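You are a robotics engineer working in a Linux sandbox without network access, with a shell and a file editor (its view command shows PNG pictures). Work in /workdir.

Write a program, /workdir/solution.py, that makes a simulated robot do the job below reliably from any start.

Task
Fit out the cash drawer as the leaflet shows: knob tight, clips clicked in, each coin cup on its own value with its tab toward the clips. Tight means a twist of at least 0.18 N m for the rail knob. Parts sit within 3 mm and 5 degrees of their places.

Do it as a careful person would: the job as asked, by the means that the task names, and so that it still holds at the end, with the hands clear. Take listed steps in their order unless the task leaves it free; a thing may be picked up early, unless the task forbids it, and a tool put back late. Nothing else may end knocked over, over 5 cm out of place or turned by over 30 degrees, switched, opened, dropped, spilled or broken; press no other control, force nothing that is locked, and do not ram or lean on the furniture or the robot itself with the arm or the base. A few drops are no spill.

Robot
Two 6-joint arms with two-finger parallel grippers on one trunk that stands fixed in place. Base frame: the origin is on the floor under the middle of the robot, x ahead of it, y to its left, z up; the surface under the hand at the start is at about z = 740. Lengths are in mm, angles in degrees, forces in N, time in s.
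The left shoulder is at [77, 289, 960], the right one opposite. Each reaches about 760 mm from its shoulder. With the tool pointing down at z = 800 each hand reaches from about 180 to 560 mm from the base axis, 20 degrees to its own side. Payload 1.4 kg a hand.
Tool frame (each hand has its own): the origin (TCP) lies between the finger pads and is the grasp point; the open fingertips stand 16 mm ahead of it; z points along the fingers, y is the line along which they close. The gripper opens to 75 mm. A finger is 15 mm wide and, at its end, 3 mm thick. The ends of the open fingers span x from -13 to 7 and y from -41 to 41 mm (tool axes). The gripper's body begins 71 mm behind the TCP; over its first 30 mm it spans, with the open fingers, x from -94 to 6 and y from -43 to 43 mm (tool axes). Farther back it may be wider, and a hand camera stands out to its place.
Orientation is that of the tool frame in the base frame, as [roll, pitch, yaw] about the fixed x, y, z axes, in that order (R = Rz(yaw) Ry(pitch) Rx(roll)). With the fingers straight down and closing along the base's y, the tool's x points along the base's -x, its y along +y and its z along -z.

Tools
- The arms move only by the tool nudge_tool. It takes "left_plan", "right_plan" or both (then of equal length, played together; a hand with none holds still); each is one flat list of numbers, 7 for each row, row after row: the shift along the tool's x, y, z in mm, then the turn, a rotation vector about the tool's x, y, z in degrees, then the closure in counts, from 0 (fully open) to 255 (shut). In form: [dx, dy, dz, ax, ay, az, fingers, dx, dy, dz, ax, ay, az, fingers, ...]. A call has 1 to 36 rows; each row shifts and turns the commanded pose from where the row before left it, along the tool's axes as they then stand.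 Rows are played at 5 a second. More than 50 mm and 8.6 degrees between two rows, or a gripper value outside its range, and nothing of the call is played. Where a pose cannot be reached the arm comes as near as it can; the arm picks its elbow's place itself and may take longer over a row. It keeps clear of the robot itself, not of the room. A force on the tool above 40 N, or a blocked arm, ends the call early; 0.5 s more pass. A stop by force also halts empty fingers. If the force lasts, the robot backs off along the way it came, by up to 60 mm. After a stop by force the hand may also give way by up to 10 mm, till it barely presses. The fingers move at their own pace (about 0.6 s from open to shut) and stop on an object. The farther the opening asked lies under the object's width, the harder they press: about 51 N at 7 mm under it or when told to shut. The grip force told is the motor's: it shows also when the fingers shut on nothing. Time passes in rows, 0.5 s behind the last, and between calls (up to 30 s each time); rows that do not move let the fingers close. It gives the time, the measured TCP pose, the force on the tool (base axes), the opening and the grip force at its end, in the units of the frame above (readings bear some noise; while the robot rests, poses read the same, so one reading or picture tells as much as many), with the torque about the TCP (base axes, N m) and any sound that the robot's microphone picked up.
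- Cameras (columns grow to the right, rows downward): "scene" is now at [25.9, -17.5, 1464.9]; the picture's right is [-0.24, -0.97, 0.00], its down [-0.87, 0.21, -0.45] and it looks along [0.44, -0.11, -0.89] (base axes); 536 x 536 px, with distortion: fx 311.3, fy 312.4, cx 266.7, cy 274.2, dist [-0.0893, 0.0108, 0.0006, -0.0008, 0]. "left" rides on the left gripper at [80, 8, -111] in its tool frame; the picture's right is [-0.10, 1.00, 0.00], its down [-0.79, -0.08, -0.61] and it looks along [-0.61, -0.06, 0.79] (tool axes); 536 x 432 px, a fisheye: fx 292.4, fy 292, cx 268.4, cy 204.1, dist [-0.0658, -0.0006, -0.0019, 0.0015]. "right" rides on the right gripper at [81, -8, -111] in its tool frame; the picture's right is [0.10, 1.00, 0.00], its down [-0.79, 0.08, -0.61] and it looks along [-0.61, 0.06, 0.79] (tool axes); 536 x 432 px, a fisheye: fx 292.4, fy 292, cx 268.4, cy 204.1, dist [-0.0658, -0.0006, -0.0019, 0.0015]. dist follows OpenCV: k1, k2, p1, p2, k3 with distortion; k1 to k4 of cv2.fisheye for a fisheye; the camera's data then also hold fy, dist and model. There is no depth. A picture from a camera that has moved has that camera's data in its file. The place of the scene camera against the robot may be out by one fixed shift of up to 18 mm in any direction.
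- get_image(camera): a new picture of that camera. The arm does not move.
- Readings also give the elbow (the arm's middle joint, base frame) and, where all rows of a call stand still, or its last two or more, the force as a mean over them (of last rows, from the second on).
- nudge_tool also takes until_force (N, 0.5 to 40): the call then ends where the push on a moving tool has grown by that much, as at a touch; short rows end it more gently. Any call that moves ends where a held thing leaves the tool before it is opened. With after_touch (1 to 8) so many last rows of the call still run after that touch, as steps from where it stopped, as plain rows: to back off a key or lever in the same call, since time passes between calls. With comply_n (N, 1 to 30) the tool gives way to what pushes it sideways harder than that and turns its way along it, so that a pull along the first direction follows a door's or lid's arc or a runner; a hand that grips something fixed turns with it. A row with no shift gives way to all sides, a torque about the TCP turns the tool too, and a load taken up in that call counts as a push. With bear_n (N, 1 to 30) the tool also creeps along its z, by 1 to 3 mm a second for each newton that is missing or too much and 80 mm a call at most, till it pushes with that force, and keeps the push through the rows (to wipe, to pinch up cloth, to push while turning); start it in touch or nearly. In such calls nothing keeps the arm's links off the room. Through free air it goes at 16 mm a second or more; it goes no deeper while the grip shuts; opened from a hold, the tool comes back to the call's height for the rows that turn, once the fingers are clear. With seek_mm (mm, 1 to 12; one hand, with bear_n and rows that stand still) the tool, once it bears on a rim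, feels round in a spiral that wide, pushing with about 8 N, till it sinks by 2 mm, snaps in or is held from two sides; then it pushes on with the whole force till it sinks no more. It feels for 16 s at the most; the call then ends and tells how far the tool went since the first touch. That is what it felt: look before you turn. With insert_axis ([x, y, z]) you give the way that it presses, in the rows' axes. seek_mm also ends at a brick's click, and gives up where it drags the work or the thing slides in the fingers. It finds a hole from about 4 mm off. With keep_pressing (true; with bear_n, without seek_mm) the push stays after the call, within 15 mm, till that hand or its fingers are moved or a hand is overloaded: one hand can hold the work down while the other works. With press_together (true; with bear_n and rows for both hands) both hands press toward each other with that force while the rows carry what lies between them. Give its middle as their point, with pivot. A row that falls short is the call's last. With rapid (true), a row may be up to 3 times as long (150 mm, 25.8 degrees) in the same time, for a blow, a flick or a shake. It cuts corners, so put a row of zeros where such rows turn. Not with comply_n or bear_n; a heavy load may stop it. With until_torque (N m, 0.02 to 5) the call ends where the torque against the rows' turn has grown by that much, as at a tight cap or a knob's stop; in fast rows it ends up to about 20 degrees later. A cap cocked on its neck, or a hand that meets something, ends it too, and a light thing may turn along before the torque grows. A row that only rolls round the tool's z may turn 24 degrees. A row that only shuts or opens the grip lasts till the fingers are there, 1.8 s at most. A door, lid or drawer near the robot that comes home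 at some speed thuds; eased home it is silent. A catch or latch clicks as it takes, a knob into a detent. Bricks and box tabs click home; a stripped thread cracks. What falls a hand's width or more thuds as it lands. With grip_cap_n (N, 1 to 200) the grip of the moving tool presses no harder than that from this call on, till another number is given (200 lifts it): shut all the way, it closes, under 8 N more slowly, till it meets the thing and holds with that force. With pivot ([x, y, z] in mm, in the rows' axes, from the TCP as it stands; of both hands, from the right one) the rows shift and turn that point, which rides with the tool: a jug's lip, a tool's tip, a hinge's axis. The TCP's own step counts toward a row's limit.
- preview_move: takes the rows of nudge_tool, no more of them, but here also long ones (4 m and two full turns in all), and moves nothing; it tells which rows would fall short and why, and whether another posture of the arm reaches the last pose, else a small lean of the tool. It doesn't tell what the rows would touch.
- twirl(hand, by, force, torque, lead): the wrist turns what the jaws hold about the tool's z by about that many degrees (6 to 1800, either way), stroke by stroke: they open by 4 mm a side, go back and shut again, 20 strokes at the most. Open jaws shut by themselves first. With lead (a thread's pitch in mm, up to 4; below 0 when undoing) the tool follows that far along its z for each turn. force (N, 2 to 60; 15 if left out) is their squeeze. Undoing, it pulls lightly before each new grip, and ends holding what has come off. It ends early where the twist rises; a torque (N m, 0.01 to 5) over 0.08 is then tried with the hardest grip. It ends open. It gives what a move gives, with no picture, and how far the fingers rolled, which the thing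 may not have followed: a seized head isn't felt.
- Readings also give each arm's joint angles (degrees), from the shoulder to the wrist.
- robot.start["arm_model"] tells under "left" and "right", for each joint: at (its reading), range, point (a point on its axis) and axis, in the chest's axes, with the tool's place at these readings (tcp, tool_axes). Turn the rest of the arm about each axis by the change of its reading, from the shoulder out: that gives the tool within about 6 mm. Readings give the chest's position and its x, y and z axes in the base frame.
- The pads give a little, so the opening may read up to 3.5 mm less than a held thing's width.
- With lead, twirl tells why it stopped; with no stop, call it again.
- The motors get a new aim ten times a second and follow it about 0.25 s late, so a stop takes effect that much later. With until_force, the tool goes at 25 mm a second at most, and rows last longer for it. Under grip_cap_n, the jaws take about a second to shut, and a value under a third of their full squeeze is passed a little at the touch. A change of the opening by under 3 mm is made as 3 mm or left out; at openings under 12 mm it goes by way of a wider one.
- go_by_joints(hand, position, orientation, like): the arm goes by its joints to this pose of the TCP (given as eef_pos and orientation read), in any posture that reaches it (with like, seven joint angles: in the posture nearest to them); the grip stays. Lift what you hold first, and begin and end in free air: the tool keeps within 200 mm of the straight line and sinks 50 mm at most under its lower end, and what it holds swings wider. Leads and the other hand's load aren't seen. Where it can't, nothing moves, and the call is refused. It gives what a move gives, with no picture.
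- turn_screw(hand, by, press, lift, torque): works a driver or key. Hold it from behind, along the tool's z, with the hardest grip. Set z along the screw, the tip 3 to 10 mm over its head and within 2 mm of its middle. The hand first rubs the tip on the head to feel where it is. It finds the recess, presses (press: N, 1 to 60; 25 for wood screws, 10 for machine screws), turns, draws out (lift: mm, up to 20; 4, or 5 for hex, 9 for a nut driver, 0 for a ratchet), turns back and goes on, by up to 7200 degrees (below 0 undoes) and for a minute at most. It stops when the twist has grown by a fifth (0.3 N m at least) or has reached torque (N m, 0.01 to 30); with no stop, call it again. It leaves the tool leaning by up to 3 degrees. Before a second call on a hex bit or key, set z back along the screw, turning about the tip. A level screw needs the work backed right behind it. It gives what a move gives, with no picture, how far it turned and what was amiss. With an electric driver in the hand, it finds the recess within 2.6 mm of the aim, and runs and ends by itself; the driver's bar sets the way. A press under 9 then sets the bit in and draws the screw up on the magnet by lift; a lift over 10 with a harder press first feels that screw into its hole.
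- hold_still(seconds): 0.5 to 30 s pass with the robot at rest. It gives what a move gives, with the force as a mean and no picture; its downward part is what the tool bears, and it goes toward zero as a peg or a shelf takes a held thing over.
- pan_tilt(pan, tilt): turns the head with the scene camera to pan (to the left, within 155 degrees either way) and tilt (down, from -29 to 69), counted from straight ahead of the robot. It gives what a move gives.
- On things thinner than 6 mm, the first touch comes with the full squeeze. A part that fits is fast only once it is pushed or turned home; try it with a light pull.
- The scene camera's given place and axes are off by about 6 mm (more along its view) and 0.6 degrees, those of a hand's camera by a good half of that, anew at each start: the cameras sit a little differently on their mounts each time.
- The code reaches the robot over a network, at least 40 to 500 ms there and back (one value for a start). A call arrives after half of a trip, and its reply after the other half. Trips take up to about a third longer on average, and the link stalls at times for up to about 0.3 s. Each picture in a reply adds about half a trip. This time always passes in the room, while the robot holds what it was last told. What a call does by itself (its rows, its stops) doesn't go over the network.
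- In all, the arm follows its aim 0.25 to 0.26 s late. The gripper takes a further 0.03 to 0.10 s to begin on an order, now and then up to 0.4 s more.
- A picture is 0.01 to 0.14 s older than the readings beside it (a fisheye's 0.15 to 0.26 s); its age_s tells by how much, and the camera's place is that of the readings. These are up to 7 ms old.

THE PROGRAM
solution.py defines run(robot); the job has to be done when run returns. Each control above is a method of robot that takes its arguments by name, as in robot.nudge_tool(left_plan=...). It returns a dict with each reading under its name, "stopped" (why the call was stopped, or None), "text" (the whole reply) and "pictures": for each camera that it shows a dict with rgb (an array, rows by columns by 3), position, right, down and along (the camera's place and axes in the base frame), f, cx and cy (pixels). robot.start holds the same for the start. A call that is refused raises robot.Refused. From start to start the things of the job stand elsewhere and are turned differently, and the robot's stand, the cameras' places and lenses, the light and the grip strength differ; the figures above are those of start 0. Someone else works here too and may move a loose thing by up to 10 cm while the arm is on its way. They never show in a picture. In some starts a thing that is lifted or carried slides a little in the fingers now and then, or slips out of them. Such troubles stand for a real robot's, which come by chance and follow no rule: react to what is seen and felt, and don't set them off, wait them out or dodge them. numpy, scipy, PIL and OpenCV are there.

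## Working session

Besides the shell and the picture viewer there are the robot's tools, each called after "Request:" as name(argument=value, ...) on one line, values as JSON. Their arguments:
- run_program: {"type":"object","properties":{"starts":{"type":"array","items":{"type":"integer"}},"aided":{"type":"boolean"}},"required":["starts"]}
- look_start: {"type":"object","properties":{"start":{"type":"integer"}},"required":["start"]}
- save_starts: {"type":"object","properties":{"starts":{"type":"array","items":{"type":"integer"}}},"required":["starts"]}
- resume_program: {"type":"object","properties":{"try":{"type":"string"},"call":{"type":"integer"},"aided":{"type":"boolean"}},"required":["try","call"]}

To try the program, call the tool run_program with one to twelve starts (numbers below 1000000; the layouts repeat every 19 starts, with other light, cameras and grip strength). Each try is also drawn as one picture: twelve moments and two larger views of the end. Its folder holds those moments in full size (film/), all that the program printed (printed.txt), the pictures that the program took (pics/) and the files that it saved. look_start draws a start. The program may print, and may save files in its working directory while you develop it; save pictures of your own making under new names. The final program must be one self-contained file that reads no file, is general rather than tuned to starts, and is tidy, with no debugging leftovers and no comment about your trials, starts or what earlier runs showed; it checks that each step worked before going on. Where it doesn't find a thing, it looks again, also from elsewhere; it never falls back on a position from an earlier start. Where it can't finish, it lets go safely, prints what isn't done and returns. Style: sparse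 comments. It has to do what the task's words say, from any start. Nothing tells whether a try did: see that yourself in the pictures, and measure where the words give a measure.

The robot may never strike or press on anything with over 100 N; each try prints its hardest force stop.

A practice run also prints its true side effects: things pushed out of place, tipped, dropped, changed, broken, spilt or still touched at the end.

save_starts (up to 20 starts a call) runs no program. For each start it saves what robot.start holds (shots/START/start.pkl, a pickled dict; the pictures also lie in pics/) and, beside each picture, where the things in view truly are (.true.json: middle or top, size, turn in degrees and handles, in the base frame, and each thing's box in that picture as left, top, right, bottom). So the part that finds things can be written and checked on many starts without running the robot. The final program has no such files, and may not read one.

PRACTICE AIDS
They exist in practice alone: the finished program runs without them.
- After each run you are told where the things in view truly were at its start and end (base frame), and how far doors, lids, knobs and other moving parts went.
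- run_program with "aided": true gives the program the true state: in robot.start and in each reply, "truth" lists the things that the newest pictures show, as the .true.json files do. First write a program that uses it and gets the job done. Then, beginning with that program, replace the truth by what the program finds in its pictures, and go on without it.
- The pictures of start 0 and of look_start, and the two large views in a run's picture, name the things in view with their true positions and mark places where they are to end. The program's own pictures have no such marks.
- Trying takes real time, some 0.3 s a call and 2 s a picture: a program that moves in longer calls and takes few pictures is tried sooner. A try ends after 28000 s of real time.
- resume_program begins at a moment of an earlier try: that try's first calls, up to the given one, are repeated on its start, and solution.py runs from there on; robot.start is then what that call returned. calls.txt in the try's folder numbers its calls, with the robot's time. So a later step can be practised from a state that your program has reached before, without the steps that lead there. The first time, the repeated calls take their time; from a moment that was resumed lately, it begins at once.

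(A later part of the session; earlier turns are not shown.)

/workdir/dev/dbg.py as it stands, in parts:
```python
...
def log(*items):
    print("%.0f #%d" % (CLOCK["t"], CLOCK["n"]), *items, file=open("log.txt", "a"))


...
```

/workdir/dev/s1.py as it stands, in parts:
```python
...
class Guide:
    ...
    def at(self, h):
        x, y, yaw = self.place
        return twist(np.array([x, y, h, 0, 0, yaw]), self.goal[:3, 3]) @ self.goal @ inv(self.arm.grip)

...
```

Request:
run_program(starts=[0,1,2,4,5,6,7,8,9,10,12,14], aided=true)

```text
start 0: the program ran to its end; ended at 1282 s after 791 calls; force stops 0; side effects: none; picture: runs/026_start0/film.png
truly, at the start (base frame, mm): note divider middle [290.0, 75.0, 774.0], turned -90.0 degrees; note divider middle [290.0, 115.0, 774.0], turned -90.0 degrees; note divider middle [290.0, 155.0, 774.0], turned -90.0 degrees; clip rail middle [375.0, 260.0, 767.0], turned 0.0 degrees; coin cup middle [522.0, -579.0, 778.0], turned -105.0 degrees; coin cup middle [334.0, -622.0, 763.0], turned -179.0 degrees; coin cup middle [427.0, -503.0, 780.0], turned 66.0 degrees; coin cup middle [255.0, -375.0, 780.0], turned -90.0 degrees; coin cup middle [331.0, -403.0, 780.0], turned -17.0 degrees; coin cup middle [524.0, -355.0, 780.0], turned -64.0 degrees; coin cup middle [255.0, -480.0, 780.0], turned -90.0 degrees; coin cup middle [420.0, -404.0, 780.0], turned 83.0 degrees; rail knob middle [285.0, 205.0, 767.0], turned -90.0 degrees; note clip middle [475.0, 204.0, 787.0], turned -90.0 degrees; note clip middle [474.0, 160.0, 787.0], turned -90.0 degrees; note clip middle [475.0, 116.0, 787.0], turned -90.0 degrees
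truly, at the end (base frame, mm): note divider middle [414.0, -215.0, 778.0], turned -90.0 degrees; note divider middle [415.0, -141.0, 778.0], turned -90.0 degrees; note divider middle [415.0, -66.0, 778.0], turned -90.0 degrees; clip rail middle [490.0, -140.0, 803.0], turned -90.0 degrees; coin cup middle [324.0, -28.0, 784.0], turned -91.0 degrees; coin cup middle [323.0, -103.0, 784.0], turned -90.0 degrees; coin cup middle [324.0, -179.0, 784.0], turned -90.0 degrees; coin cup middle [324.0, -254.0, 784.0], turned -90.0 degrees; coin cup middle [273.0, -28.0, 784.0], turned -90.0 degrees; coin cup middle [273.0, -103.0, 784.0], turned -90.0 degrees; coin cup middle [272.0, -178.0, 784.0], turned -90.0 degrees; coin cup middle [273.0, -253.0, 784.0], turned -90.0 degrees; rail knob middle [490.0, -141.0, 821.0], turned -171.0 degrees; note clip middle [454.0, -28.0, 794.0], turned -90.0 degrees; note clip middle [454.0, -103.0, 794.0], turned -90.0 degrees; note clip middle [454.0, -178.0, 794.0], turned -90.0 degrees
The drawer is fitted out.

start 1: the program ran to its end; ended at 759 s after 483 calls; force stops 0; side effects: none; picture: runs/026_start1/film.png
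truly, at the start (base frame, mm): note divider middle [240.0, 75.0, 774.0], turned -90.0 degrees; note divider middle [240.0, 115.0, 774.0], turned -90.0 degrees; note divider middle [240.0, 155.0, 774.0], turned -90.0 degrees; clip rail middle [325.0, 260.0, 767.0], turned 0.0 degrees; coin cup middle [354.0, -466.0, 780.0], turned 178.0 degrees; coin cup middle [389.0, -586.0, 776.0], turned -13.0 degrees; coin cup middle [445.0, -480.0, 780.0], turned -90.0 degrees; coin cup middle [205.0, -375.0, 780.0], turned -90.0 degrees; coin cup middle [207.0, -587.0, 776.0], turned 71.0 degrees; coin cup middle [484.0, -379.0, 780.0], turned -53.0 degrees; coin cup middle [205.0, -480.0, 780.0], turned -90.0 degrees; coin cup middle [365.0, -375.0, 780.0], turned -90.0 degrees; rail knob middle [331.0, 44.0, 767.0], turned -157.0 degrees; note clip middle [425.0, 204.0, 787.0], turned -90.0 degrees; note clip middle [424.0, 160.0, 787.0], turned -90.0 degrees; note clip middle [425.0, 116.0, 787.0], turned -90.0 degrees
truly, at the end (base frame, mm): note divider middle [365.0, -215.0, 778.0], turned -90.0 degrees; note divider middle [366.0, -139.0, 778.0], turned -90.0 degrees; note divider middle [365.0, -65.0, 778.0], turned -90.0 degrees; clip rail middle [440.0, -140.0, 803.0], turned -90.0 degrees; coin cup middle [274.0, -26.0, 784.0], turned -90.0 degrees; coin cup middle [272.0, -103.0, 784.0], turned -90.0 degrees; coin cup middle [273.0, -178.0, 784.0], turned -90.0 degrees; coin cup middle [274.0, -252.0, 784.0], turned -90.0 degrees; coin cup middle [221.0, -28.0, 784.0], turned -90.0 degrees; coin cup middle [222.0, -102.0, 784.0], turned -91.0 degrees; coin cup middle [221.0, -176.0, 784.0], turned -90.0 degrees; coin cup middle [222.0, -253.0, 784.0],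 turned -90.0 degrees; rail knob middle [440.0, -140.0, 821.0], turned 152.0 degrees; note clip middle [404.0, -27.0, 794.0], turned -90.0 degrees; note clip middle [404.0, -102.0, 794.0], turned -90.0 degrees; note clip middle [404.0, -177.0, 794.0], turned -90.0 degrees
The drawer is fitted out.

start 2: the program ran to its end; ended at 1130 s after 603 calls; force stops 0; side effects: none; picture: runs/026_start2/film.png
truly, at the start (base frame, mm): note divider middle [390.0, 225.0, 774.0], turned -90.0 degrees; note divider middle [390.0, 265.0, 774.0], turned -90.0 degrees; note divider middle [390.0, 305.0, 774.0], turned -90.0 degrees; clip rail middle [475.0, 410.0, 767.0], turned 0.0 degrees; coin cup middle [515.0, -330.0, 780.0], turned -90.0 degrees; coin cup middle [424.0, -211.0, 780.0], turned 88.0 degrees; coin cup middle [509.0, -200.0, 780.0], turned 27.0 degrees; coin cup middle [355.0, -225.0, 780.0], turned -90.0 degrees; coin cup middle [442.0, -356.0, 780.0], turned -173.0 degrees; coin cup middle [546.0, -433.0, 777.0], turned -31.0 degrees; coin cup middle [355.0, -330.0, 780.0], turned -90.0 degrees; coin cup middle [622.0, -218.0, 780.0], turned 88.0 degrees; rail knob middle [418.0, 192.0, 767.0], turned 174.0 degrees; note clip middle [575.0, 354.0, 787.0], turned -90.0 degrees; note clip middle [574.0, 310.0, 787.0], turned -90.0 degrees; note clip middle [575.0, 266.0, 787.0], turned -90.0 degrees
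truly, at the end (base frame, mm): note divider middle [516.0, -66.0, 778.0], turned -90.0 degrees; note divider middle [516.0, 9.0, 778.0], turned -90.0 degrees; note divider middle [516.0, 85.0, 778.0], turned -90.0 degrees; clip rail middle [590.0, 9.0, 803.0], turned -90.0 degrees; coin cup middle [425.0, 123.0, 784.0], turned -90.0 degrees; coin cup middle [424.0, 47.0, 784.0], turned -89.0 degrees; coin cup middle [424.0, -29.0, 784.0], turned -90.0 degrees; coin cup middle [424.0, -104.0, 784.0], turned -90.0 degrees; coin cup middle [373.0, 121.0, 784.0], turned -90.0 degrees; coin cup middle [373.0, 48.0, 784.0], turned -90.0 degrees; coin cup middle [372.0, -29.0, 784.0], turned -90.0 degrees; coin cup middle [373.0, -103.0, 784.0], turned -90.0 degrees; rail knob middle [590.0, 9.0, 821.0], turned -177.0 degrees; note clip middle [554.0, 121.0, 794.0], turned -90.0 degrees; note clip middle [554.0, 46.0, 794.0], turned -90.0 degrees; note clip middle [554.0, -29.0, 794.0], turned -90.0 degrees
The drawer is fitted out.

start 4: the program ran to its end; ended at 1077 s after 565 calls; force stops 0; side effects: none; picture: runs/026_start4/film.png
truly, at the start (base frame, mm): note divider middle [340.0, 175.0, 774.0], turned -90.0 degrees; note divider middle [340.0, 215.0, 774.0], turned -90.0 degrees; note divider middle [340.0, 255.0, 774.0], turned -90.0 degrees; clip rail middle [425.0, 360.0, 767.0], turned 0.0 degrees; coin cup middle [389.0, -486.0, 776.0], turned -116.0 degrees; coin cup middle [377.0, -253.0, 780.0], turned -104.0 degrees; coin cup middle [586.0, -387.0, 780.0], turned 118.0 degrees; coin cup middle [305.0, -275.0, 780.0], turned -90.0 degrees; coin cup middle [436.0, -359.0, 780.0], turned 14.0 degrees; coin cup middle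 [566.0, -308.0, 780.0], turned -179.0 degrees; coin cup middle [305.0, -380.0, 780.0], turned -90.0 degrees; coin cup middle [465.0, -275.0, 780.0], turned -90.0 degrees; rail knob middle [335.0, 305.0, 767.0], turned -90.0 degrees; note clip middle [525.0, 304.0, 787.0], turned -90.0 degrees; note clip middle [524.0, 260.0, 787.0], turned -90.0 degrees; note clip middle [604.0, 4.0, 759.0], turned 26.0 degrees
truly, at the end (base frame, mm): note divider middle [465.0, -115.0, 778.0], turned -90.0 degrees; note divider middle [465.0, -40.0, 778.0], turned -90.0 degrees; note divider middle [466.0, 35.0, 778.0], turned -90.0 degrees; clip rail middle [540.0, -40.0, 803.0], turned -90.0 degrees; coin cup middle [374.0, 73.0, 784.0], turned -90.0 degrees; coin cup middle [374.0, -3.0, 784.0], turned -90.0 degrees; coin cup middle [374.0, -77.0, 784.0], turned -90.0 degrees; coin cup middle [374.0, -152.0, 784.0], turned -90.0 degrees; coin cup middle [322.0, 72.0, 784.0], turned -91.0 degrees; coin cup middle [323.0, -3.0, 784.0], turned -90.0 degrees; coin cup middle [323.0, -78.0, 784.0], turned -90.0 degrees; coin cup middle [323.0, -153.0, 784.0], turned -90.0 degrees; rail knob middle [540.0, -40.0, 821.0], turned -144.0 degrees; note clip middle [504.0, 72.0, 794.0], turned -90.0 degrees; note clip middle [504.0, -78.0, 794.0], turned -90.0 degrees; note clip middle [504.0, -153.0, 794.0], turned -90.0 degrees
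The drawer is fitted out.

start 5: the program ran to its end; ended at 1188 s after 464 calls; force stops 0; side effects: none; picture: runs/026_start5/film.png
truly, at the start (base frame, mm): note divider middle [390.0, 225.0, 774.0], turned -90.0 degrees; note divider middle [390.0, 265.0, 774.0], turned -90.0 degrees; note divider middle [390.0, 305.0, 774.0], turned -90.0 degrees; clip rail middle [475.0, 410.0, 767.0], turned 0.0 degrees; coin cup middle [515.0, -330.0, 780.0], turned -90.0 degrees; coin cup middle [422.0, -232.0, 780.0], turned 75.0 degrees; coin cup middle [658.0, -368.0, 776.0], turned 4.0 degrees; coin cup middle [563.0, -420.0, 780.0], turned -84.0 degrees; coin cup middle [435.0, -330.0, 780.0], turned -90.0 degrees; coin cup middle [461.0, -435.0, 777.0], turned -115.0 degrees; coin cup middle [361.0, -410.0, 780.0], turned 79.0 degrees; coin cup middle [558.0, -219.0, 780.0], turned -92.0 degrees; rail knob middle [407.0, 350.0, 767.0], turned -29.0 degrees; note clip middle [653.0, 110.0, 758.0], turned 6.0 degrees; note clip middle [574.0, 310.0, 787.0], turned -90.0 degrees; note clip middle [575.0, 266.0, 787.0], turned -90.0 degrees
truly, at the end (base frame, mm): note divider middle [515.0, -65.0, 778.0], turned -90.0 degrees; note divider middle [515.0, 10.0, 778.0], turned -90.0 degrees; note divider middle [515.0, 85.0, 778.0], turned -90.0 degrees; clip rail middle [590.0, 10.0, 803.0], turned -90.0 degrees; coin cup middle [515.0, -330.0, 780.0], turned -90.0 degrees; coin cup middle [422.0, -232.0, 780.0], turned 75.0 degrees; coin cup middle [659.0, -368.0, 775.0], turned 2.0 degrees; coin cup middle [563.0, -420.0, 780.0], turned -84.0 degrees; coin cup middle [435.0, -330.0, 780.0], turned -90.0 degrees; coin cup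 middle [461.0, -436.0, 776.0], turned -115.0 degrees; coin cup middle [361.0, -410.0, 780.0], turned 79.0 degrees; coin cup middle [558.0, -219.0, 780.0], turned -92.0 degrees; rail knob middle [590.0, 10.0, 821.0], turned -89.0 degrees; note clip middle [654.0, 110.0, 758.0], turned 6.0 degrees; note clip middle [554.0, 47.0, 794.0], turned -90.0 degrees; note clip middle [554.0, -28.0, 794.0], turned -90.0 degrees
Not done: clip, white cup, grey cup, red cup, blue cup, orange cup, green cup, yellow cup, purple cup

start 6: the program ran to its end; ended at 363 s after 175 calls; force stops 0; side effects: none; picture: runs/026_start6/film.png
truly, at the start (base frame, mm): note divider middle [240.0, 175.0, 774.0], turned -90.0 degrees; note divider middle [240.0, 215.0, 774.0], turned -90.0 degrees; note divider middle [240.0, 255.0, 774.0], turned -90.0 degrees; clip rail middle [325.0, 360.0, 767.0], turned 0.0 degrees; coin cup middle [395.0, -387.0, 780.0], turned -157.0 degrees; coin cup middle [282.0, -314.0, 780.0], turned -130.0 degrees; coin cup middle [432.0, -484.0, 777.0], turned -113.0 degrees; coin cup middle [205.0, -275.0, 780.0], turned -90.0 degrees; coin cup middle [299.0, -523.0, 763.0], turned 174.0 degrees; coin cup middle [479.0, -277.0, 780.0], turned -172.0 degrees; coin cup middle [216.0, -438.0, 780.0], turned -62.0 degrees; coin cup middle [365.0, -275.0, 780.0], turned -90.0 degrees; rail knob middle [235.0, 305.0, 767.0], turned -90.0 degrees; note clip middle [425.0, 304.0, 787.0], turned -90.0 degrees; note clip middle [424.0, 260.0, 787.0], turned -90.0 degrees; note clip middle [425.0, 216.0, 787.0], turned -90.0 degrees
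truly, at the end (base frame, mm): note divider middle [240.0, 175.0, 774.0], turned -90.0 degrees; note divider middle [240.0, 215.0, 774.0], turned -90.0 degrees; note divider middle [240.0, 255.0, 774.0], turned -90.0 degrees; clip rail middle [325.0, 360.0, 767.0], turned 0.0 degrees; coin cup middle [395.0, -387.0, 780.0], turned -157.0 degrees; coin cup middle [282.0, -314.0, 780.0], turned -130.0 degrees; coin cup middle [432.0, -484.0, 777.0], turned -113.0 degrees; coin cup middle [205.0, -275.0, 780.0], turned -90.0 degrees; coin cup middle [299.0, -523.0, 763.0], turned 174.0 degrees; coin cup middle [479.0, -277.0, 780.0], turned -172.0 degrees; coin cup middle [216.0, -438.0, 780.0], turned -62.0 degrees; coin cup middle [365.0, -275.0, 780.0], turned -90.0 degrees; rail knob middle [235.0, 305.0, 767.0], turned -90.0 degrees; note clip middle [425.0, 304.0, 787.0], turned -90.0 degrees; note clip middle [424.0, 260.0, 787.0], turned -90.0 degrees; note clip middle [425.0, 216.0, 787.0], turned -90.0 degrees
Not done: divider, divider, divider, rail, knob, clip, clip, clip, clip, white cup, grey cup, red cup, blue cup, orange cup, green cup, yellow cup, purple cup

start 7: the program ran to its end; ended at 1223 s after 467 calls; force stops 0; side effects: none; picture: runs/026_start7/film.png
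truly, at the start (base frame, mm): note divider middle [390.0, 175.0, 774.0], turned -90.0 degrees; note divider middle [390.0, 215.0, 774.0], turned -90.0 degrees; note divider middle [390.0, 255.0, 774.0], turned -90.0 degrees; clip rail middle [475.0, 360.0, 767.0], turned 0.0 degrees; coin cup middle [515.0, -380.0, 780.0], turned -90.0 degrees; coin cup middle [440.0, -303.0, 780.0], turned -4.0 degrees; coin cup middle [436.0, -486.0, 776.0], turned 50.0 degrees; coin cup middle [355.0, -275.0, 780.0], turned -90.0 degrees; coin cup middle [394.0, -382.0, 780.0], turned -161.0 degrees; coin cup middle [591.0, -307.0, 780.0], turned -73.0 degrees; coin cup middle [613.0, -404.0, 780.0], turned -3.0 degrees; coin cup middle [515.0, -275.0, 780.0], turned -90.0 degrees; rail knob middle [385.0, 305.0, 767.0], turned -90.0 degrees; note clip middle [575.0, 304.0, 787.0], turned -90.0 degrees; note clip middle [574.0, 260.0, 787.0], turned -90.0 degrees; note clip middle [575.0, 216.0, 787.0], turned -90.0 degrees
truly, at the end (base frame, mm): note divider middle [516.0, -114.0, 778.0], turned -90.0 degrees; note divider middle [515.0, -39.0, 778.0], turned -90.0 degrees; note divider middle [515.0, 36.0, 778.0], turned -90.0 degrees; clip rail middle [590.0, -40.0, 803.0], turned -90.0 degrees; coin cup middle [515.0, -380.0, 780.0], turned -90.0 degrees; coin cup middle [440.0, -303.0, 780.0], turned -4.0 degrees; coin cup middle [437.0, -488.0, 776.0], turned 51.0 degrees; coin cup middle [355.0, -275.0, 780.0], turned -90.0 degrees; coin cup middle [394.0, -382.0, 780.0], turned -161.0 degrees; coin cup middle [591.0, -307.0, 780.0], turned -73.0 degrees; coin cup middle [613.0, -404.0, 780.0], turned -3.0 degrees; coin cup middle [515.0, -275.0, 780.0], turned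 -90.0 degrees; rail knob middle [590.0, -40.0, 821.0], turned -146.0 degrees; note clip middle [575.0, 304.0, 787.0], turned -90.0 degrees; note clip middle [554.0, 73.0, 794.0], turned -90.0 degrees; note clip middle [554.0, -2.0, 794.0], turned -90.0 degrees
Not done: clip, white cup, grey cup, red cup, blue cup, orange cup, green cup, yellow cup, purple cup

start 8: the program ran to its end; ended at 1200 s after 566 calls; force stops 1, the hardest at 40 N; side effects: none; picture: runs/026_start8/film.png
truly, at the start (base frame, mm): note divider middle [340.0, 125.0, 774.0], turned -90.0 degrees; note divider middle [340.0, 165.0, 774.0], turned -90.0 degrees; note divider middle [340.0, 205.0, 774.0], turned -90.0 degrees; clip rail middle [425.0, 310.0, 767.0], turned 0.0 degrees; coin cup middle [435.0, -532.0, 777.0], turned 22.0 degrees; coin cup middle [385.0, -325.0, 780.0], turned -90.0 degrees; coin cup middle [545.0, -430.0, 780.0], turned -90.0 degrees; coin cup middle [306.0, -304.0, 780.0], turned -52.0 degrees; coin cup middle [385.0, -430.0, 780.0], turned -90.0 degrees; coin cup middle [475.0, -327.0, 780.0], turned -135.0 degrees; coin cup middle [300.0, -483.0, 780.0], turned 126.0 degrees; coin cup middle [604.0, -506.0, 777.0], turned -7.0 degrees; rail knob middle [434.0, 218.0, 767.0], turned 82.0 degrees; note clip middle [525.0, 254.0, 787.0], turned -90.0 degrees; note clip middle [524.0, 210.0, 787.0], turned -90.0 degrees; note clip middle [459.0, 115.0, 764.0], turned -50.0 degrees
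truly, at the end (base frame, mm): note divider middle [466.0, -165.0, 778.0], turned -90.0 degrees; note divider middle [465.0, -90.0, 778.0], turned -90.0 degrees; note divider middle [465.0, -16.0, 778.0], turned -90.0 degrees; clip rail middle [540.0, -90.0, 803.0], turned -90.0 degrees; coin cup middle [374.0, 22.0, 784.0], turned -89.0 degrees; coin cup middle [374.0, -52.0, 784.0], turned -90.0 degrees; coin cup middle [374.0, -127.0, 784.0], turned -90.0 degrees; coin cup middle [374.0, -203.0, 784.0], turned -90.0 degrees; coin cup middle [322.0, 22.0, 784.0], turned -90.0 degrees; coin cup middle [323.0, -53.0, 784.0], turned -90.0 degrees; coin cup middle [323.0, -127.0, 784.0], turned -90.0 degrees; coin cup middle [321.0, -202.0, 784.0], turned -90.0 degrees; rail knob middle [540.0, -90.0, 821.0], turned 31.0 degrees; note clip middle [504.0, -53.0, 794.0], turned -90.0 degrees; note clip middle [504.0, -128.0, 794.0], turned -90.0 degrees; note clip middle [503.0, -203.0, 794.0], turned -90.0 degrees
The drawer is fitted out.

start 9: the program ran to its end; ended at 1108 s after 671 calls; force stops 1, the hardest at 43 N; side effects: none; picture: runs/026_start9/film.png
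truly, at the start (base frame, mm): note divider middle [340.0, 75.0, 774.0], turned -90.0 degrees; note divider middle [340.0, 115.0, 774.0], turned -90.0 degrees; note divider middle [340.0, 155.0, 774.0], turned -90.0 degrees; clip rail middle [425.0, 260.0, 767.0], turned 0.0 degrees; coin cup middle [580.0, -363.0, 780.0], turned -53.0 degrees; coin cup middle [342.0, -581.0, 778.0], turned 85.0 degrees; coin cup middle [567.0, -514.0, 780.0], turned -143.0 degrees; coin cup middle [305.0, -375.0, 780.0], turned -90.0 degrees; coin cup middle [371.0, -455.0, 780.0], turned -92.0 degrees; coin cup middle [455.0, -587.0, 776.0], turned -52.0 degrees; coin cup middle [305.0, -480.0, 780.0], turned -90.0 degrees; coin cup middle [420.0, -350.0, 780.0], turned 118.0 degrees; rail knob middle [295.0, 216.0, 767.0], turned -22.0 degrees; note clip middle [525.0, 204.0, 787.0], turned -90.0 degrees; note clip middle [524.0, 160.0, 787.0], turned -90.0 degrees; note clip middle [525.0, 116.0, 787.0], turned -90.0 degrees
truly, at the end (base frame, mm): note divider middle [465.0, -215.0, 778.0], turned -90.0 degrees; note divider middle [466.0, -140.0, 778.0], turned -90.0 degrees; note divider middle [465.0, -65.0, 778.0], turned -90.0 degrees; clip rail middle [539.0, -141.0, 803.0], turned -90.0 degrees; coin cup middle [373.0, -28.0, 784.0], turned -89.0 degrees; coin cup middle [374.0, -103.0, 784.0], turned -90.0 degrees; coin cup middle [374.0, -178.0, 784.0], turned -90.0 degrees; coin cup middle [372.0, -253.0, 784.0], turned -90.0 degrees; coin cup middle [321.0, -28.0, 784.0], turned -90.0 degrees; coin cup middle [321.0, -102.0, 784.0], turned -90.0 degrees; coin cup middle [321.0, -178.0, 784.0], turned -90.0 degrees; coin cup middle [321.0, -253.0, 784.0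], turned -90.0 degrees; rail knob middle [539.0, -140.0, 821.0], turned -91.0 degrees; note clip middle [503.0, -28.0, 794.0], turned -90.0 degrees; note clip middle [503.0, -103.0, 794.0], turned -90.0 degrees; note clip middle [503.0, -178.0, 794.0], turned -90.0 degrees
The drawer is fitted out.

start 10: the program crashed; ended at 291 s after 148 calls; force stops 0; side effects: none; picture: runs/026_start10/film.png
truly, at the start (base frame, mm): note divider middle [340.0, 275.0, 774.0], turned -90.0 degrees; note divider middle [340.0, 315.0, 774.0], turned -90.0 degrees; note divider middle [340.0, 355.0, 774.0], turned -90.0 degrees; clip rail middle [425.0, 460.0, 767.0], turned 0.0 degrees; coin cup middle [461.0, -381.0, 778.0], turned -95.0 degrees; coin cup middle [402.0, -189.0, 780.0], turned 89.0 degrees; coin cup middle [473.0, -274.0, 780.0], turned 111.0 degrees; coin cup middle [305.0, -175.0, 780.0], turned -90.0 degrees; coin cup middle [558.0, -324.0, 780.0], turned 1.0 degrees; coin cup middle [580.0, -155.0, 780.0], turned -52.0 degrees; coin cup middle [298.0, -266.0, 780.0], turned 119.0 degrees; coin cup middle [465.0, -175.0, 780.0], turned -90.0 degrees; rail knob middle [335.0, 405.0, 767.0], turned -90.0 degrees; note clip middle [525.0, 404.0, 787.0], turned -90.0 degrees; note clip middle [564.0, 239.0, 760.0], turned -74.0 degrees; note clip middle [479.0, 294.0, 764.0], turned 135.0 degrees
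truly, at the end (base frame, mm): note divider middle [465.0, -16.0, 778.0], turned -90.0 degrees; note divider middle [465.0, 60.0, 778.0], turned -90.0 degrees; note divider middle [465.0, 135.0, 778.0], turned -90.0 degrees; clip rail middle [413.0, 408.0, 759.0], turned -90.0 degrees; coin cup middle [461.0, -382.0, 777.0], turned -94.0 degrees; coin cup middle [402.0, -189.0, 780.0], turned 89.0 degrees; coin cup middle [473.0, -274.0, 780.0], turned 111.0 degrees; coin cup middle [305.0, -175.0, 780.0], turned -90.0 degrees; coin cup middle [558.0, -324.0, 780.0], turned 1.0 degrees; coin cup middle [580.0, -155.0, 780.0], turned -52.0 degrees; coin cup middle [298.0, -266.0, 780.0], turned 119.0 degrees; coin cup middle [465.0, -175.0, 780.0], turned -90.0 degrees; rail knob middle [335.0, 405.0, 767.0], turned -90.0 degrees; note clip middle [525.0, 404.0, 787.0], turned -90.0 degrees; note clip middle [564.0, 239.0, 760.0], turned -74.0 degrees; note clip middle [479.0, 294.0, 764.0], turned 135.0 degrees
Traceback (most recent call last):
  File "solution.py", line 2555, in run
    if not any(attempt(step, cell) for _ in range(3)):
           ~~~^^^^^^^^^^^^^^^^^^^^^^^^^^^^^^^^^^^^^^^
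  File "solution.py", line 2555, in <genexpr>
    if not any(attempt(step, cell) for _ in range(3)):
               ~~~~~~~^^^^^^^^^^^^
  File "solution.py", line 2451, in attempt
    return step(*arguments)
  File "solution.py", line 2389, in fit_rail
    return cell.rail.done or fit(cell, cell.rail, [pose((RAIL_X, 0, LEDGE), rz(a)) for a in (-90, 90)], seat_rail)
                             ~~~^^^^^^^^^^^^^^^^^^^^^^^^^^^^^^^^^^^^^^^^^^^^^^^^^^^^^^^^^^^^^^^^^^^^^^^^^^^^^^^^^^
  File "solution.py", line 2347, in fit
    leg = Planner(cell, thing, goals, fees, shunned).plan(arm, bool(arm) and fumbles > 1)
  File "solution.py", line 1479, in plan
    or self.by_way_of(firsts, stops, fees, self.holds(stops[:40:4], self.exact, most=200)))
                                           ~~~~~~~~~~^^^^^^^^^^^^^^^^^^^^^^^^^^^^^^^^^^^^
  File "solution.py", line 1344, in holds
    costs = self.strains(poses, among, press) + self.base[among, None] + fees
            ~~~~~~~~~~~~^^^^^^^^^^^^^^^^^^^^^
  File "solution.py", line 1323, in strains
    W = np.array(poses)[None] @ self.G[among][:, None]
        ~~~~~~~~~~~~~~~~~~~~~~^~~~~~~~~~~~~~~~~~~~~~~~
ValueError: matmul: Input operand 1 has a mismatch in its core dimension 0, with gufunc signature (n?,k),(k,m?)->(n?,m?) (size 4 is different from 0)

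start 12: the program ran to its end; ended at 1056 s after 344 calls; force stops 0; side effects: none; picture: runs/026_start12/film.png
truly, at the start (base frame, mm): note divider middle [290.0, 275.0, 774.0], turned -90.0 degrees; note divider middle [290.0, 315.0, 774.0], turned -90.0 degrees; note divider middle [290.0, 355.0, 774.0], turned -90.0 degrees; clip rail middle [375.0, 460.0, 767.0], turned 0.0 degrees; coin cup middle [526.0, -371.0, 780.0], turned -32.0 degrees; coin cup middle [289.0, -164.0, 780.0], turned -44.0 degrees; coin cup middle [514.0, -274.0, 780.0], turned 58.0 degrees; coin cup middle [255.0, -270.0, 780.0], turned 24.0 degrees; coin cup middle [399.0, -324.0, 780.0], turned 51.0 degrees; coin cup middle [503.0, -142.0, 780.0], turned 24.0 degrees; coin cup middle [260.0, -385.0, 777.0], turned 30.0 degrees; coin cup middle [415.0, -175.0, 780.0], turned -90.0 degrees; rail knob middle [593.0, 205.0, 753.0], turned -42.0 degrees; note clip middle [475.0, 404.0, 787.0], turned -90.0 degrees; note clip middle [474.0, 360.0, 787.0], turned -90.0 degrees; note clip middle [475.0, 316.0, 787.0], turned -90.0 degrees
truly, at the end (base frame, mm): note divider middle [415.0, -16.0, 778.0], turned -90.0 degrees; note divider middle [415.0, 60.0, 778.0], turned -90.0 degrees; note divider middle [414.0, 135.0, 778.0], turned -90.0 degrees; clip rail middle [489.0, 60.0, 803.0], turned -90.0 degrees; coin cup middle [526.0, -371.0, 780.0], turned -32.0 degrees; coin cup middle [289.0, -164.0, 780.0], turned -44.0 degrees; coin cup middle [514.0, -274.0, 780.0], turned 58.0 degrees; coin cup middle [255.0, -270.0, 780.0], turned 24.0 degrees; coin cup middle [399.0, -324.0, 780.0], turned 51.0 degrees; coin cup middle [503.0, -142.0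, 780.0], turned 24.0 degrees; coin cup middle [260.0, -385.0, 777.0], turned 30.0 degrees; coin cup middle [415.0, -175.0, 780.0], turned -90.0 degrees; rail knob middle [633.0, 76.0, 752.0], turned -78.0 degrees; note clip middle [475.0, 404.0, 787.0], turned -90.0 degrees; note clip middle [474.0, 360.0, 787.0], turned -90.0 degrees; note clip middle [475.0, 316.0, 787.0], turned -90.0 degrees
Not done: knob, clip, clip, clip, clip, white cup, grey cup, red cup, blue cup, orange cup, green cup, yellow cup, purple cup

start 14: the program ran to its end; ended at 1135 s after 629 calls; force stops 0; side effects: none; picture: runs/026_start14/film.png
truly, at the start (base frame, mm): note divider middle [340.0, 225.0, 774.0], turned -90.0 degrees; note divider middle [340.0, 265.0, 774.0], turned -90.0 degrees; note divider middle [340.0, 305.0, 774.0], turned -90.0 degrees; clip rail middle [425.0, 410.0, 767.0], turned 0.0 degrees; coin cup middle [465.0, -330.0, 780.0], turned -90.0 degrees; coin cup middle [435.0, -226.0, 780.0], turned 44.0 degrees; coin cup middle [558.0, -321.0, 780.0], turned -146.0 degrees; coin cup middle [307.0, -241.0, 780.0], turned 66.0 degrees; coin cup middle [506.0, -417.0, 780.0], turned -77.0 degrees; coin cup middle [545.0, -225.0, 780.0], turned -90.0 degrees; coin cup middle [309.0, -436.0, 776.0], turned -10.0 degrees; coin cup middle [376.0, -341.0, 780.0], turned 155.0 degrees; rail knob middle [448.0, 325.0, 767.0], turned -2.0 degrees; note clip middle [525.0, 354.0, 787.0], turned -90.0 degrees; note clip middle [524.0, 310.0, 787.0], turned -90.0 degrees; note clip middle [600.0, 222.0, 759.0], turned 3.0 degrees
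truly, at the end (base frame, mm): note divider middle [464.0, -65.0, 778.0], turned -90.0 degrees; note divider middle [465.0, 10.0, 778.0], turned -90.0 degrees; note divider middle [465.0, 85.0, 778.0], turned -90.0 degrees; clip rail middle [540.0, 9.0, 803.0], turned -90.0 degrees; coin cup middle [374.0, 123.0, 784.0], turned -90.0 degrees; coin cup middle [374.0, 47.0, 784.0], turned -90.0 degrees; coin cup middle [374.0, -28.0, 784.0], turned -90.0 degrees; coin cup middle [374.0, -102.0, 784.0], turned -90.0 degrees; coin cup middle [322.0, 122.0, 784.0], turned -91.0 degrees; coin cup middle [323.0, 48.0, 784.0], turned -90.0 degrees; coin cup middle [323.0, -27.0, 784.0], turned -91.0 degrees; coin cup middle [323.0, -103.0, 784.0], turned -90.0 degrees; rail knob middle [540.0, 10.0, 821.0], turned -54.0 degrees; note clip middle [503.0, 122.0, 794.0], turned -90.0 degrees; note clip middle [503.0, 47.0, 794.0], turned -90.0 degrees; note clip middle [504.0, -103.0, 794.0], turned -90.0 degrees
The drawer is fitted out.
```

```bash
cd /workdir; cat > tr.sh <<'E'
#!/bin/bash
# tr.sh <run number>: troubles of each start
for d in $(ls -d runs/$1_start* | sort -t t -k3 -n); do echo "== $d $(tail -1 $d/log.txt | cut -d' ' -f1,2) plans $(grep -c PLAN $d/log.txt) none $(grep -c 'PLAN.*None' $d/log.txt) slid $(grep -c SLID $d/log.txt)"; grep -E "TROUBLE|STOP (left|right)|PLAN.*None|SOUND" $d/log.txt | grep -v -E "torque grew|heard: snap$" | sed -E 's/\(the readings.*//' | awk '{k=$0; sub(/^[0-9]+ #[0-9]+ /,"",k); if(!(k in c)){o[++n]=k}; c[k]++; if(c[k]<=4) at[k]=at[k] " " $2} END{for(i=1;i<=n;i++) print "   ", c[o[i]] "x", substr(o[i],1,110), at[o[i]]}'; done
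E
chmod +x tr.sh; ./tr.sh 026
```

```text
== runs/026_start0 1278 #790 plans 31 none 0 slid 0
    1x TROUBLE blue cup it is not in sight  #282
    5x TROUBLE grey cup it does not go in  #391 #440 #505 #555
    4x TROUBLE white cup it is not in sight  #639 #643 #647 #651
    1x STOP right stopped in row 6 (right hand): the held thing left the tool; the commanded pose is now the measured  #756
    1x TROUBLE orange cup it slipped out  #756
== runs/026_start1 753 #482 plans 24 none 1 slid 4
    2x TROUBLE divider no place to look from  #85 #87
    1x PLAN divider None  #87
    3x TROUBLE rail the fingers met something  #119 #126 #133
    1x TROUBLE blue cup it is not in sight  #304
== runs/026_start2 1124 #602 plans 21 none 0 slid 3
    1x TROUBLE grey cup out of reach  #442
== runs/026_start4 1071 #564 plans 19 none 0 slid 1
    1x TROUBLE white cup it is not in sight  #410
== runs/026_start5 1184 #463 plans 56 none 0 slid 0
    48x TROUBLE clip it is not in sight  #209 #213 #217 #221
== runs/026_start6 358 #174 plans 72 none 68 slid 0
    1x TROUBLE divider the fingers met something  #40
    3x TROUBLE divider it is not in sight  #46 #60 #64
    68x PLAN divider None  #48 #50 #52 #54
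== runs/026_start7 1209 #466 plans 60 none 50 slid 0
    2x TROUBLE divider it sticks in the slots  #80 #144
    2x PLAN divider None  #80 #144
    48x PLAN clip None  #372 #374 #376 #378
== runs/026_start8 1195 #565 plans 30 none 0 slid 2
    1x TROUBLE divider it sticks in the slots  #63
    1x TROUBLE clip the arm fell short  #216
    3x TROUBLE clip the fingers met something  #221 #231 #241
    2x TROUBLE clip it is not in sight  #225 #235
    1x STOP left stopped in row 1 (left hand): the force on the tool passed its limit at 40 N   #271
    1x TROUBLE blue cup it is not in sight  #373
    1x TROUBLE white cup it is not in sight  #437
== runs/026_start9 1104 #670 plans 27 none 1 slid 1
    1x TROUBLE divider it sticks in the slots  #128
    1x PLAN divider None  #128
    1x STOP right stopped in row 1 (right hand): the force on the tool passed its limit at 43 N   #311
    2x TROUBLE clip the fingers met something  #320 #326
    1x TROUBLE blue cup it is not in sight  #373
    1x TROUBLE grey cup it is not in sight  #415
    2x TROUBLE yellow cup it does not go in  #541 #590
== runs/026_start10 277 #143 plans 4 none 0 slid 0
    1x TROUBLE rail it does not go in  #143
== runs/026_start12 1044 #343 plans 100 none 65 slid 0
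    65x PLAN knob None  #142 #161 #165 #180
    3x TROUBLE knob the fingers missed it  #157 #176 #219
== runs/026_start14 1128 #628 plans 24 none 1 slid 5
    3x TROUBLE divider it sticks in the slots  #66 #124 #144
    1x PLAN divider None  #144
```

```bash
cd /workdir && cat > lg.sh <<'E'
#!/bin/bash
# lg.sh <run_start> from to [pattern] [width]
awk -v a=$2 -v b=$3 '{n=substr($2,2)+0} n>=a && n<=b' runs/$1/log.txt | grep -E "${4:-.}" | cut -c1-${5:-190}
E
chmod +x lg.sh; grep -E "mount|station" runs/026_start6/log.txt | cut -c1-150; ./lg.sh 026_start6 5 16 "look|home" 140; ./lg.sh 026_start6 34 52
```

```text
9 #4 station [320.3 -24.7 767.9] 0.5588584872244711
12 #7 mount left [-7.5 -4.   7.1  0.4 -0.   0.2] 0.7625646795507002 204
14 #9 mount left [ 0.2  0.5  1.3  0.  -0.3  0.3] 0.5836168391582921 170
29 #19 mount right [ 5.2 -2.5 -6.3 -0.2  0.3  0.3] 0.6667739073543975 244
30 #21 mount right [ 0.6  0.   1.7  0.  -0.5  0. ] 0.6526949198720872 211
17 #11 look left [-41.6 130.9 104.5] fix [  4.9 -16.3   5.5  -0.5  -0.4  -3.3] sup 0.63 900 True
19 #13 look left [-43.5 283.5 100.4] fix [-1.9 -1.5 -1.   0.   0.3 -0.1] sup 0.71 900 True
19 #13 home divider [-85. 215.   0.] <0.77 sup0.85 n146 col0.59 bl0.18 sh0.95 [-84.5 214.8  -0.2] r[-0.1  0.2 -0.2]>
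19 #13 home divider [-85. 255.   0.] <0.88 sup0.88 n177 col0.77 bl0.18 sh0.98 [-84.6 254.9  -0.2] r[-0.1  0.2 -0.2]>
19 #13 home divider [-85. 295.   0.] <0.98 sup0.91 n169 col0.87 bl0.15 sh0.96 [-85.3 295.1  -0. ] r[ 0.2  0.1 -0.1]>
19 #13 home rail [  0. 400.   8.] <0.78 sup0.79 n297 col0.68 bl0.18 sh0.80 [ -0.1 400.    8. ] r[0.7 0.1 0.1]>
19 #13 home clip [135.4 212.   47.7] <0.03 sup0.05 n60 col0.00 bl0.01 sh0.33 [135.3 212.   47.7] r[ 0.  -2.1 -0. ]>
19 #13 home clip [135.4 256.   47.7] <0.96 sup0.85 n72 col0.94 bl0.07 sh0.33 [135.3 255.8  47.7] r[ 0.1 -2.1  0.1]>
19 #13 home clip [135.4 300.   47.7] <1.01 sup0.89 n79 col0.95 bl0.06 sh0.35 [135.2 299.8  47.7] r[ 0.1 -2.1 -0.1]>
19 #13 home clip [135.4 344.   47.7] <0.20 sup0.88 n6 col0.89 bl0.07 sh0.11 [135.3 344.1  47.7] r[ 0.  -2.1 -0.2]>
22 #15 look left [118.6 285.7 110.5] fix [-0.8  1.8  0.3 -0.  -0.3  0.1] sup 0.66 900 True
22 #15 home clip [135.4 212.   47.7] <0.04 sup0.18 n192 col-0.01 bl0.26 sh0.68 [139.1 210.4  48.2] r[ 0.2 -2.2 -0.6]>
22 #15 home clip [135.4 344.   47.7] <0.91 sup0.70 n239 col0.87 bl0.07 sh1.00 [135.4 344.1  47.8] r[-0.1 -2.2 -0. ]>
72 #34 look left [-62.7 344.4  99.8] fix [ 1.   0.   0.2  0.1  0.  -0.1] sup 0.63 498 True
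72 #34 track knob <1.04 sup0.90 n61 col0.98 bl0.13 sh1.00 [-89.8 344.8  -0.1] r[-0.  -0.2  0.3]>
72 #34 detect knob <1.04 sup0.90 n61 col0.98 bl0.13 sh1.00 [-89.8 344.8  -0.1] r[-0.  -0.2  0.3]> <1.04 sup0.90 n61 col0.98 bl0.13 sh1.00 [-89.8 344.8  -0.1] r[-0.  -0.2  0.6]>
72 #34 track divider <0.80 sup0.82 n164 col0.71 bl0.20 sh0.98 [-84.6 254.5  -0.1] r[-0.2  0.3 -0.3]>
72 #34 track divider <0.88 sup0.88 n164 col0.80 bl0.21 sh0.98 [-84.7 294.6  -0. ] r[-0.   0.1 -0.1]>
72 #34 track rail <0.84 sup0.91 n286 col0.89 bl0.25 sh0.80 [  0.4 401.4   7. ] r[ 7.3 -0.6  0.1]>
72 #34 PLAN divider <right c0.35 tilt0 tip[ 0.   0.  16.5] y[ 0. -1.  0.] gap20> -> <right c0.10 tilt0 tip[ 0.   0.  16.5] y[ 0. -1.  0.] gap20> goal[ 39.6 -75.    4.3] r[  0.   0. 180.]
81 #37 look right [-84.4 212.9  75. ] fix [ 0.4  0.2 -0.1 -0.2 -0.1 -0.1] sup 0.67 813 True
81 #37 track divider <0.87 sup0.78 n148 col0.87 bl0.18 sh1.00 [-85.  215.3  -0. ] r[ 0.1  0.  -0.1]>
81 #37 track divider <0.78 sup0.79 n184 col0.82 bl0.27 sh0.96 [-84.5 255.3  -0. ] r[ 0.   0.  -0.3]>
81 #37 track divider <0.47 sup0.73 n187 col0.50 bl0.41 sh0.97 [-84.4 295.3  -0.1] r[ 0.2 -0.1 -0.6]>
81 #37 detect divider <0.47 sup0.73 n187 col0.50 bl0.41 sh0.97 [-84.4 295.3  -0.1] r[ 0.2 -0.1 -0.6]> <0.49 sup0.67 n102 col0.68 bl0.29 sh0.63 [-17.6 298.3  -5.4] r[ 1.2 -2.1 -1.6]>
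81 #37 take 0.8007590100953421 0.2949807928000978 2
83 #38 approach 13 [ 1.1  1.4 -3.6 -0.1 -0.5  0.1]
84 #39 approach 0 [  1.1   1.3 -16.6   0.   -0.5   0.1]
86 #40 TROUBLE divider the fingers met something
88 #43 look right [-132.6  207.3  103.9] fix [ 0.2 -0.3 -0.2 -0.1 -0.  -0.1] sup 0.65 897 True
88 #43 track divider <0.87 sup0.82 n126 col0.93 bl0.26 sh0.96 [-85.1 215.2   0. ] r[-0.   0.  -0.2]>
88 #43 detect divider <0.87 sup0.82 n126 col0.93 bl0.26 sh0.96 [-85.1 215.2   0. ] r[-0.   0.  -0.2]> <0.87 sup0.82 n126 col0.93 bl0.26 sh0.96 [-85.1 215.2   0. ] r[-0.   0.  -0.2]>
88 #43 track divider <0.95 sup0.89 n157 col0.93 bl0.21 sh0.90 [-84.6 255.2   0. ] r[ 0.  -0.  -0.1]>
88 #43 track divider <0.89 sup0.79 n149 col0.90 bl0.18 sh0.84 [-84.3 295.3  -0. ] r[ 0.2  0.  -0.2]>
88 #43 PLAN divider <left c0.20 tilt15 tip[ 0.8 -0.  16.6] y[-0.  1. -0.] gap20> -> <left c0.45 tilt15 tip[ 0.8  0.  16.6] y[0. 1. 0.] gap20> goal[ 39.6 -75.    4.3] r[0. 0. 0.]
98 #46 look left [-86.9 215.1  75. ] fix [-0.2  0.7 -1.   0.   0.1  0.1] sup 0.47 900 True
98 #46 track divider <0.11 sup0.52 n134 col-0.02 bl0.36 sh1.00 [-85.5 215.2  -0.1] r[-0.   0.1 -0. ]>
98 #46 detect divider <0.11 sup0.52 n134 col-0.02 bl0.36 sh1.00 [-85.5 215.2  -0.1] r[-0.   0.1 -0. ]>
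98 #46 track divider <0.15 sup0.52 n181 col-0.02 bl0.29 sh1.00 [-84.5 255.3   0. ] r[-0.2  0.1  0.3]>
98 #46 detect divider <0.15 sup0.52 n181 col-0.02 bl0.29 sh1.00 [-84.5 255.3   0. ] r[-0.2  0.1  0.3]>
98 #46 track divider <0.21 sup0.54 n182 col-0.00 bl0.24 sh0.97 [-85.8 295.4  -0. ] r[0.1 0.  0.1]>
98 #46 detect divider <0.21 sup0.54 n182 col-0.00 bl0.24 sh0.97 [-85.8 295.4  -0. ] r[0.1 0.  0.1]>
98 #46 TROUBLE divider it is not in sight
102 #48 look left [-63.1 199.8 104.5] fix [ 0.2 -1.   0.  -0.1 -0.  -0.2] sup 0.63 773 True
102 #48 track divider <0.88 sup0.80 n177 col0.82 bl0.14 sh0.98 [-84.4 215.1  -0.1] r[-0.   0.1 -0.2]>
102 #48 detect divider <0.88 sup0.80 n177 col0.82 bl0.14 sh0.98 [-84.4 215.1  -0.1] r[-0.   0.1 -0.2]> <1.01 sup0.91 n128 col0.86 bl0.10 sh0.70 [-85.2 295.2  -0. ] r[-0.1  0.  -0.1]>
102 #48 track divider <1.08 sup0.96 n122 col0.94 bl0.10 sh0.98 [-84.9 255.2   0. ] r[-0.   0.  -0.1]>
102 #48 detect divider <1.08 sup0.96 n122 col0.94 bl0.10 sh0.98 [-84.9 255.2   0. ] r[-0.   0.  -0.1]> <0.88 sup0.80 n177 col0.82 bl0.14 sh0.98 [-84.4 215.1  -0.1] r[-0.   0.1 -0.2]>
102 #48 track divider <1.06 sup0.95 n91 col0.91 bl0.10 sh0.70 [-85.3 295.2  -0. ] r[-0.1  0.  -0.1]>
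102 #48 detect divider <1.06 sup0.95 n91 col0.91 bl0.10 sh0.70 [-85.3 295.2  -0. ] r[-0.1  0.  -0.1]> <0.88 sup0.80 n177 col0.82 bl0.14 sh0.98 [-84.4 215.1  -0.1] r[-0.   0.1 -0.2]>
102 #48 PLAN divider None
107 #50 look left [-59.7 286.7 105.7] fix [ 0.1 -0.2  0.6  0.1  0.  -0.1] sup 0.65 721 True
107 #50 track divider <0.98 sup0.91 n61 col0.88 bl0.15 sh0.99 [-85.1 295.1  -0. ] r[-0.  0. -0.]>
107 #50 detect divider <0.98 sup0.91 n61 col0.88 bl0.15 sh0.99 [-85.1 295.1  -0. ] r[-0.  0. -0.]> <0.41 sup0.34 n84 col0.58 bl0.07 sh0.99 [-219.5  154.9  -12.8] r[70.  69.7 69. ]>
107 #50 track divider <0.87 sup0.87 n171 col0.76 bl0.19 sh0.98 [-84.6 254.9  -0.1] r[-0.1  0.2 -0.2]>
107 #50 track divider <0.99 sup0.92 n122 col0.88 bl0.15 sh0.99 [-85. 295.  -0.] r[ 0.  -0.  -0.1]>
107 #50 track knob <1.07 sup0.92 n59 col0.99 bl0.12 sh1.00 [-89.7 345.1   0. ] r[ 0.  -0.1  0.4]>
107 #50 PLAN divider None
110 #52 look left [-59.6 287.3 105.3] fix [ 0.2  0.3  0.2  0.1 -0.   0.1] sup 0.66 722 True
110 #52 track divider <0.98 sup0.92 n68 col0.87 bl0.16 sh0.99 [-84.6 295.2  -0. ] r[-0.  0. -0.]>
110 #52 detect divider <0.98 sup0.92 n68 col0.87 bl0.16 sh0.99 [-84.6 295.2  -0. ] r[-0.  0. -0.]> <0.41 sup0.35 n84 col0.57 bl0.08 sh0.98 [-219.3  158.3  -13. ] r[69.8 69.7 69.2]>
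110 #52 track divider <0.87 sup0.86 n171 col0.77 bl0.18 sh0.98 [-84.6 255.3  -0.1] r[-0.1  0.2 -0.1]>
110 #52 track divider <0.99 sup0.93 n123 col0.87 bl0.16 sh0.99 [-84.5 295.3  -0. ] r[-0.  0.  0.]>
110 #52 track knob <1.08 sup0.93 n59 col0.99 bl0.12 sh1.00 [-89.9 345.3  -0. ] r[ 0.1 -0.1  0.2]>
110 #52 PLAN divider None
```

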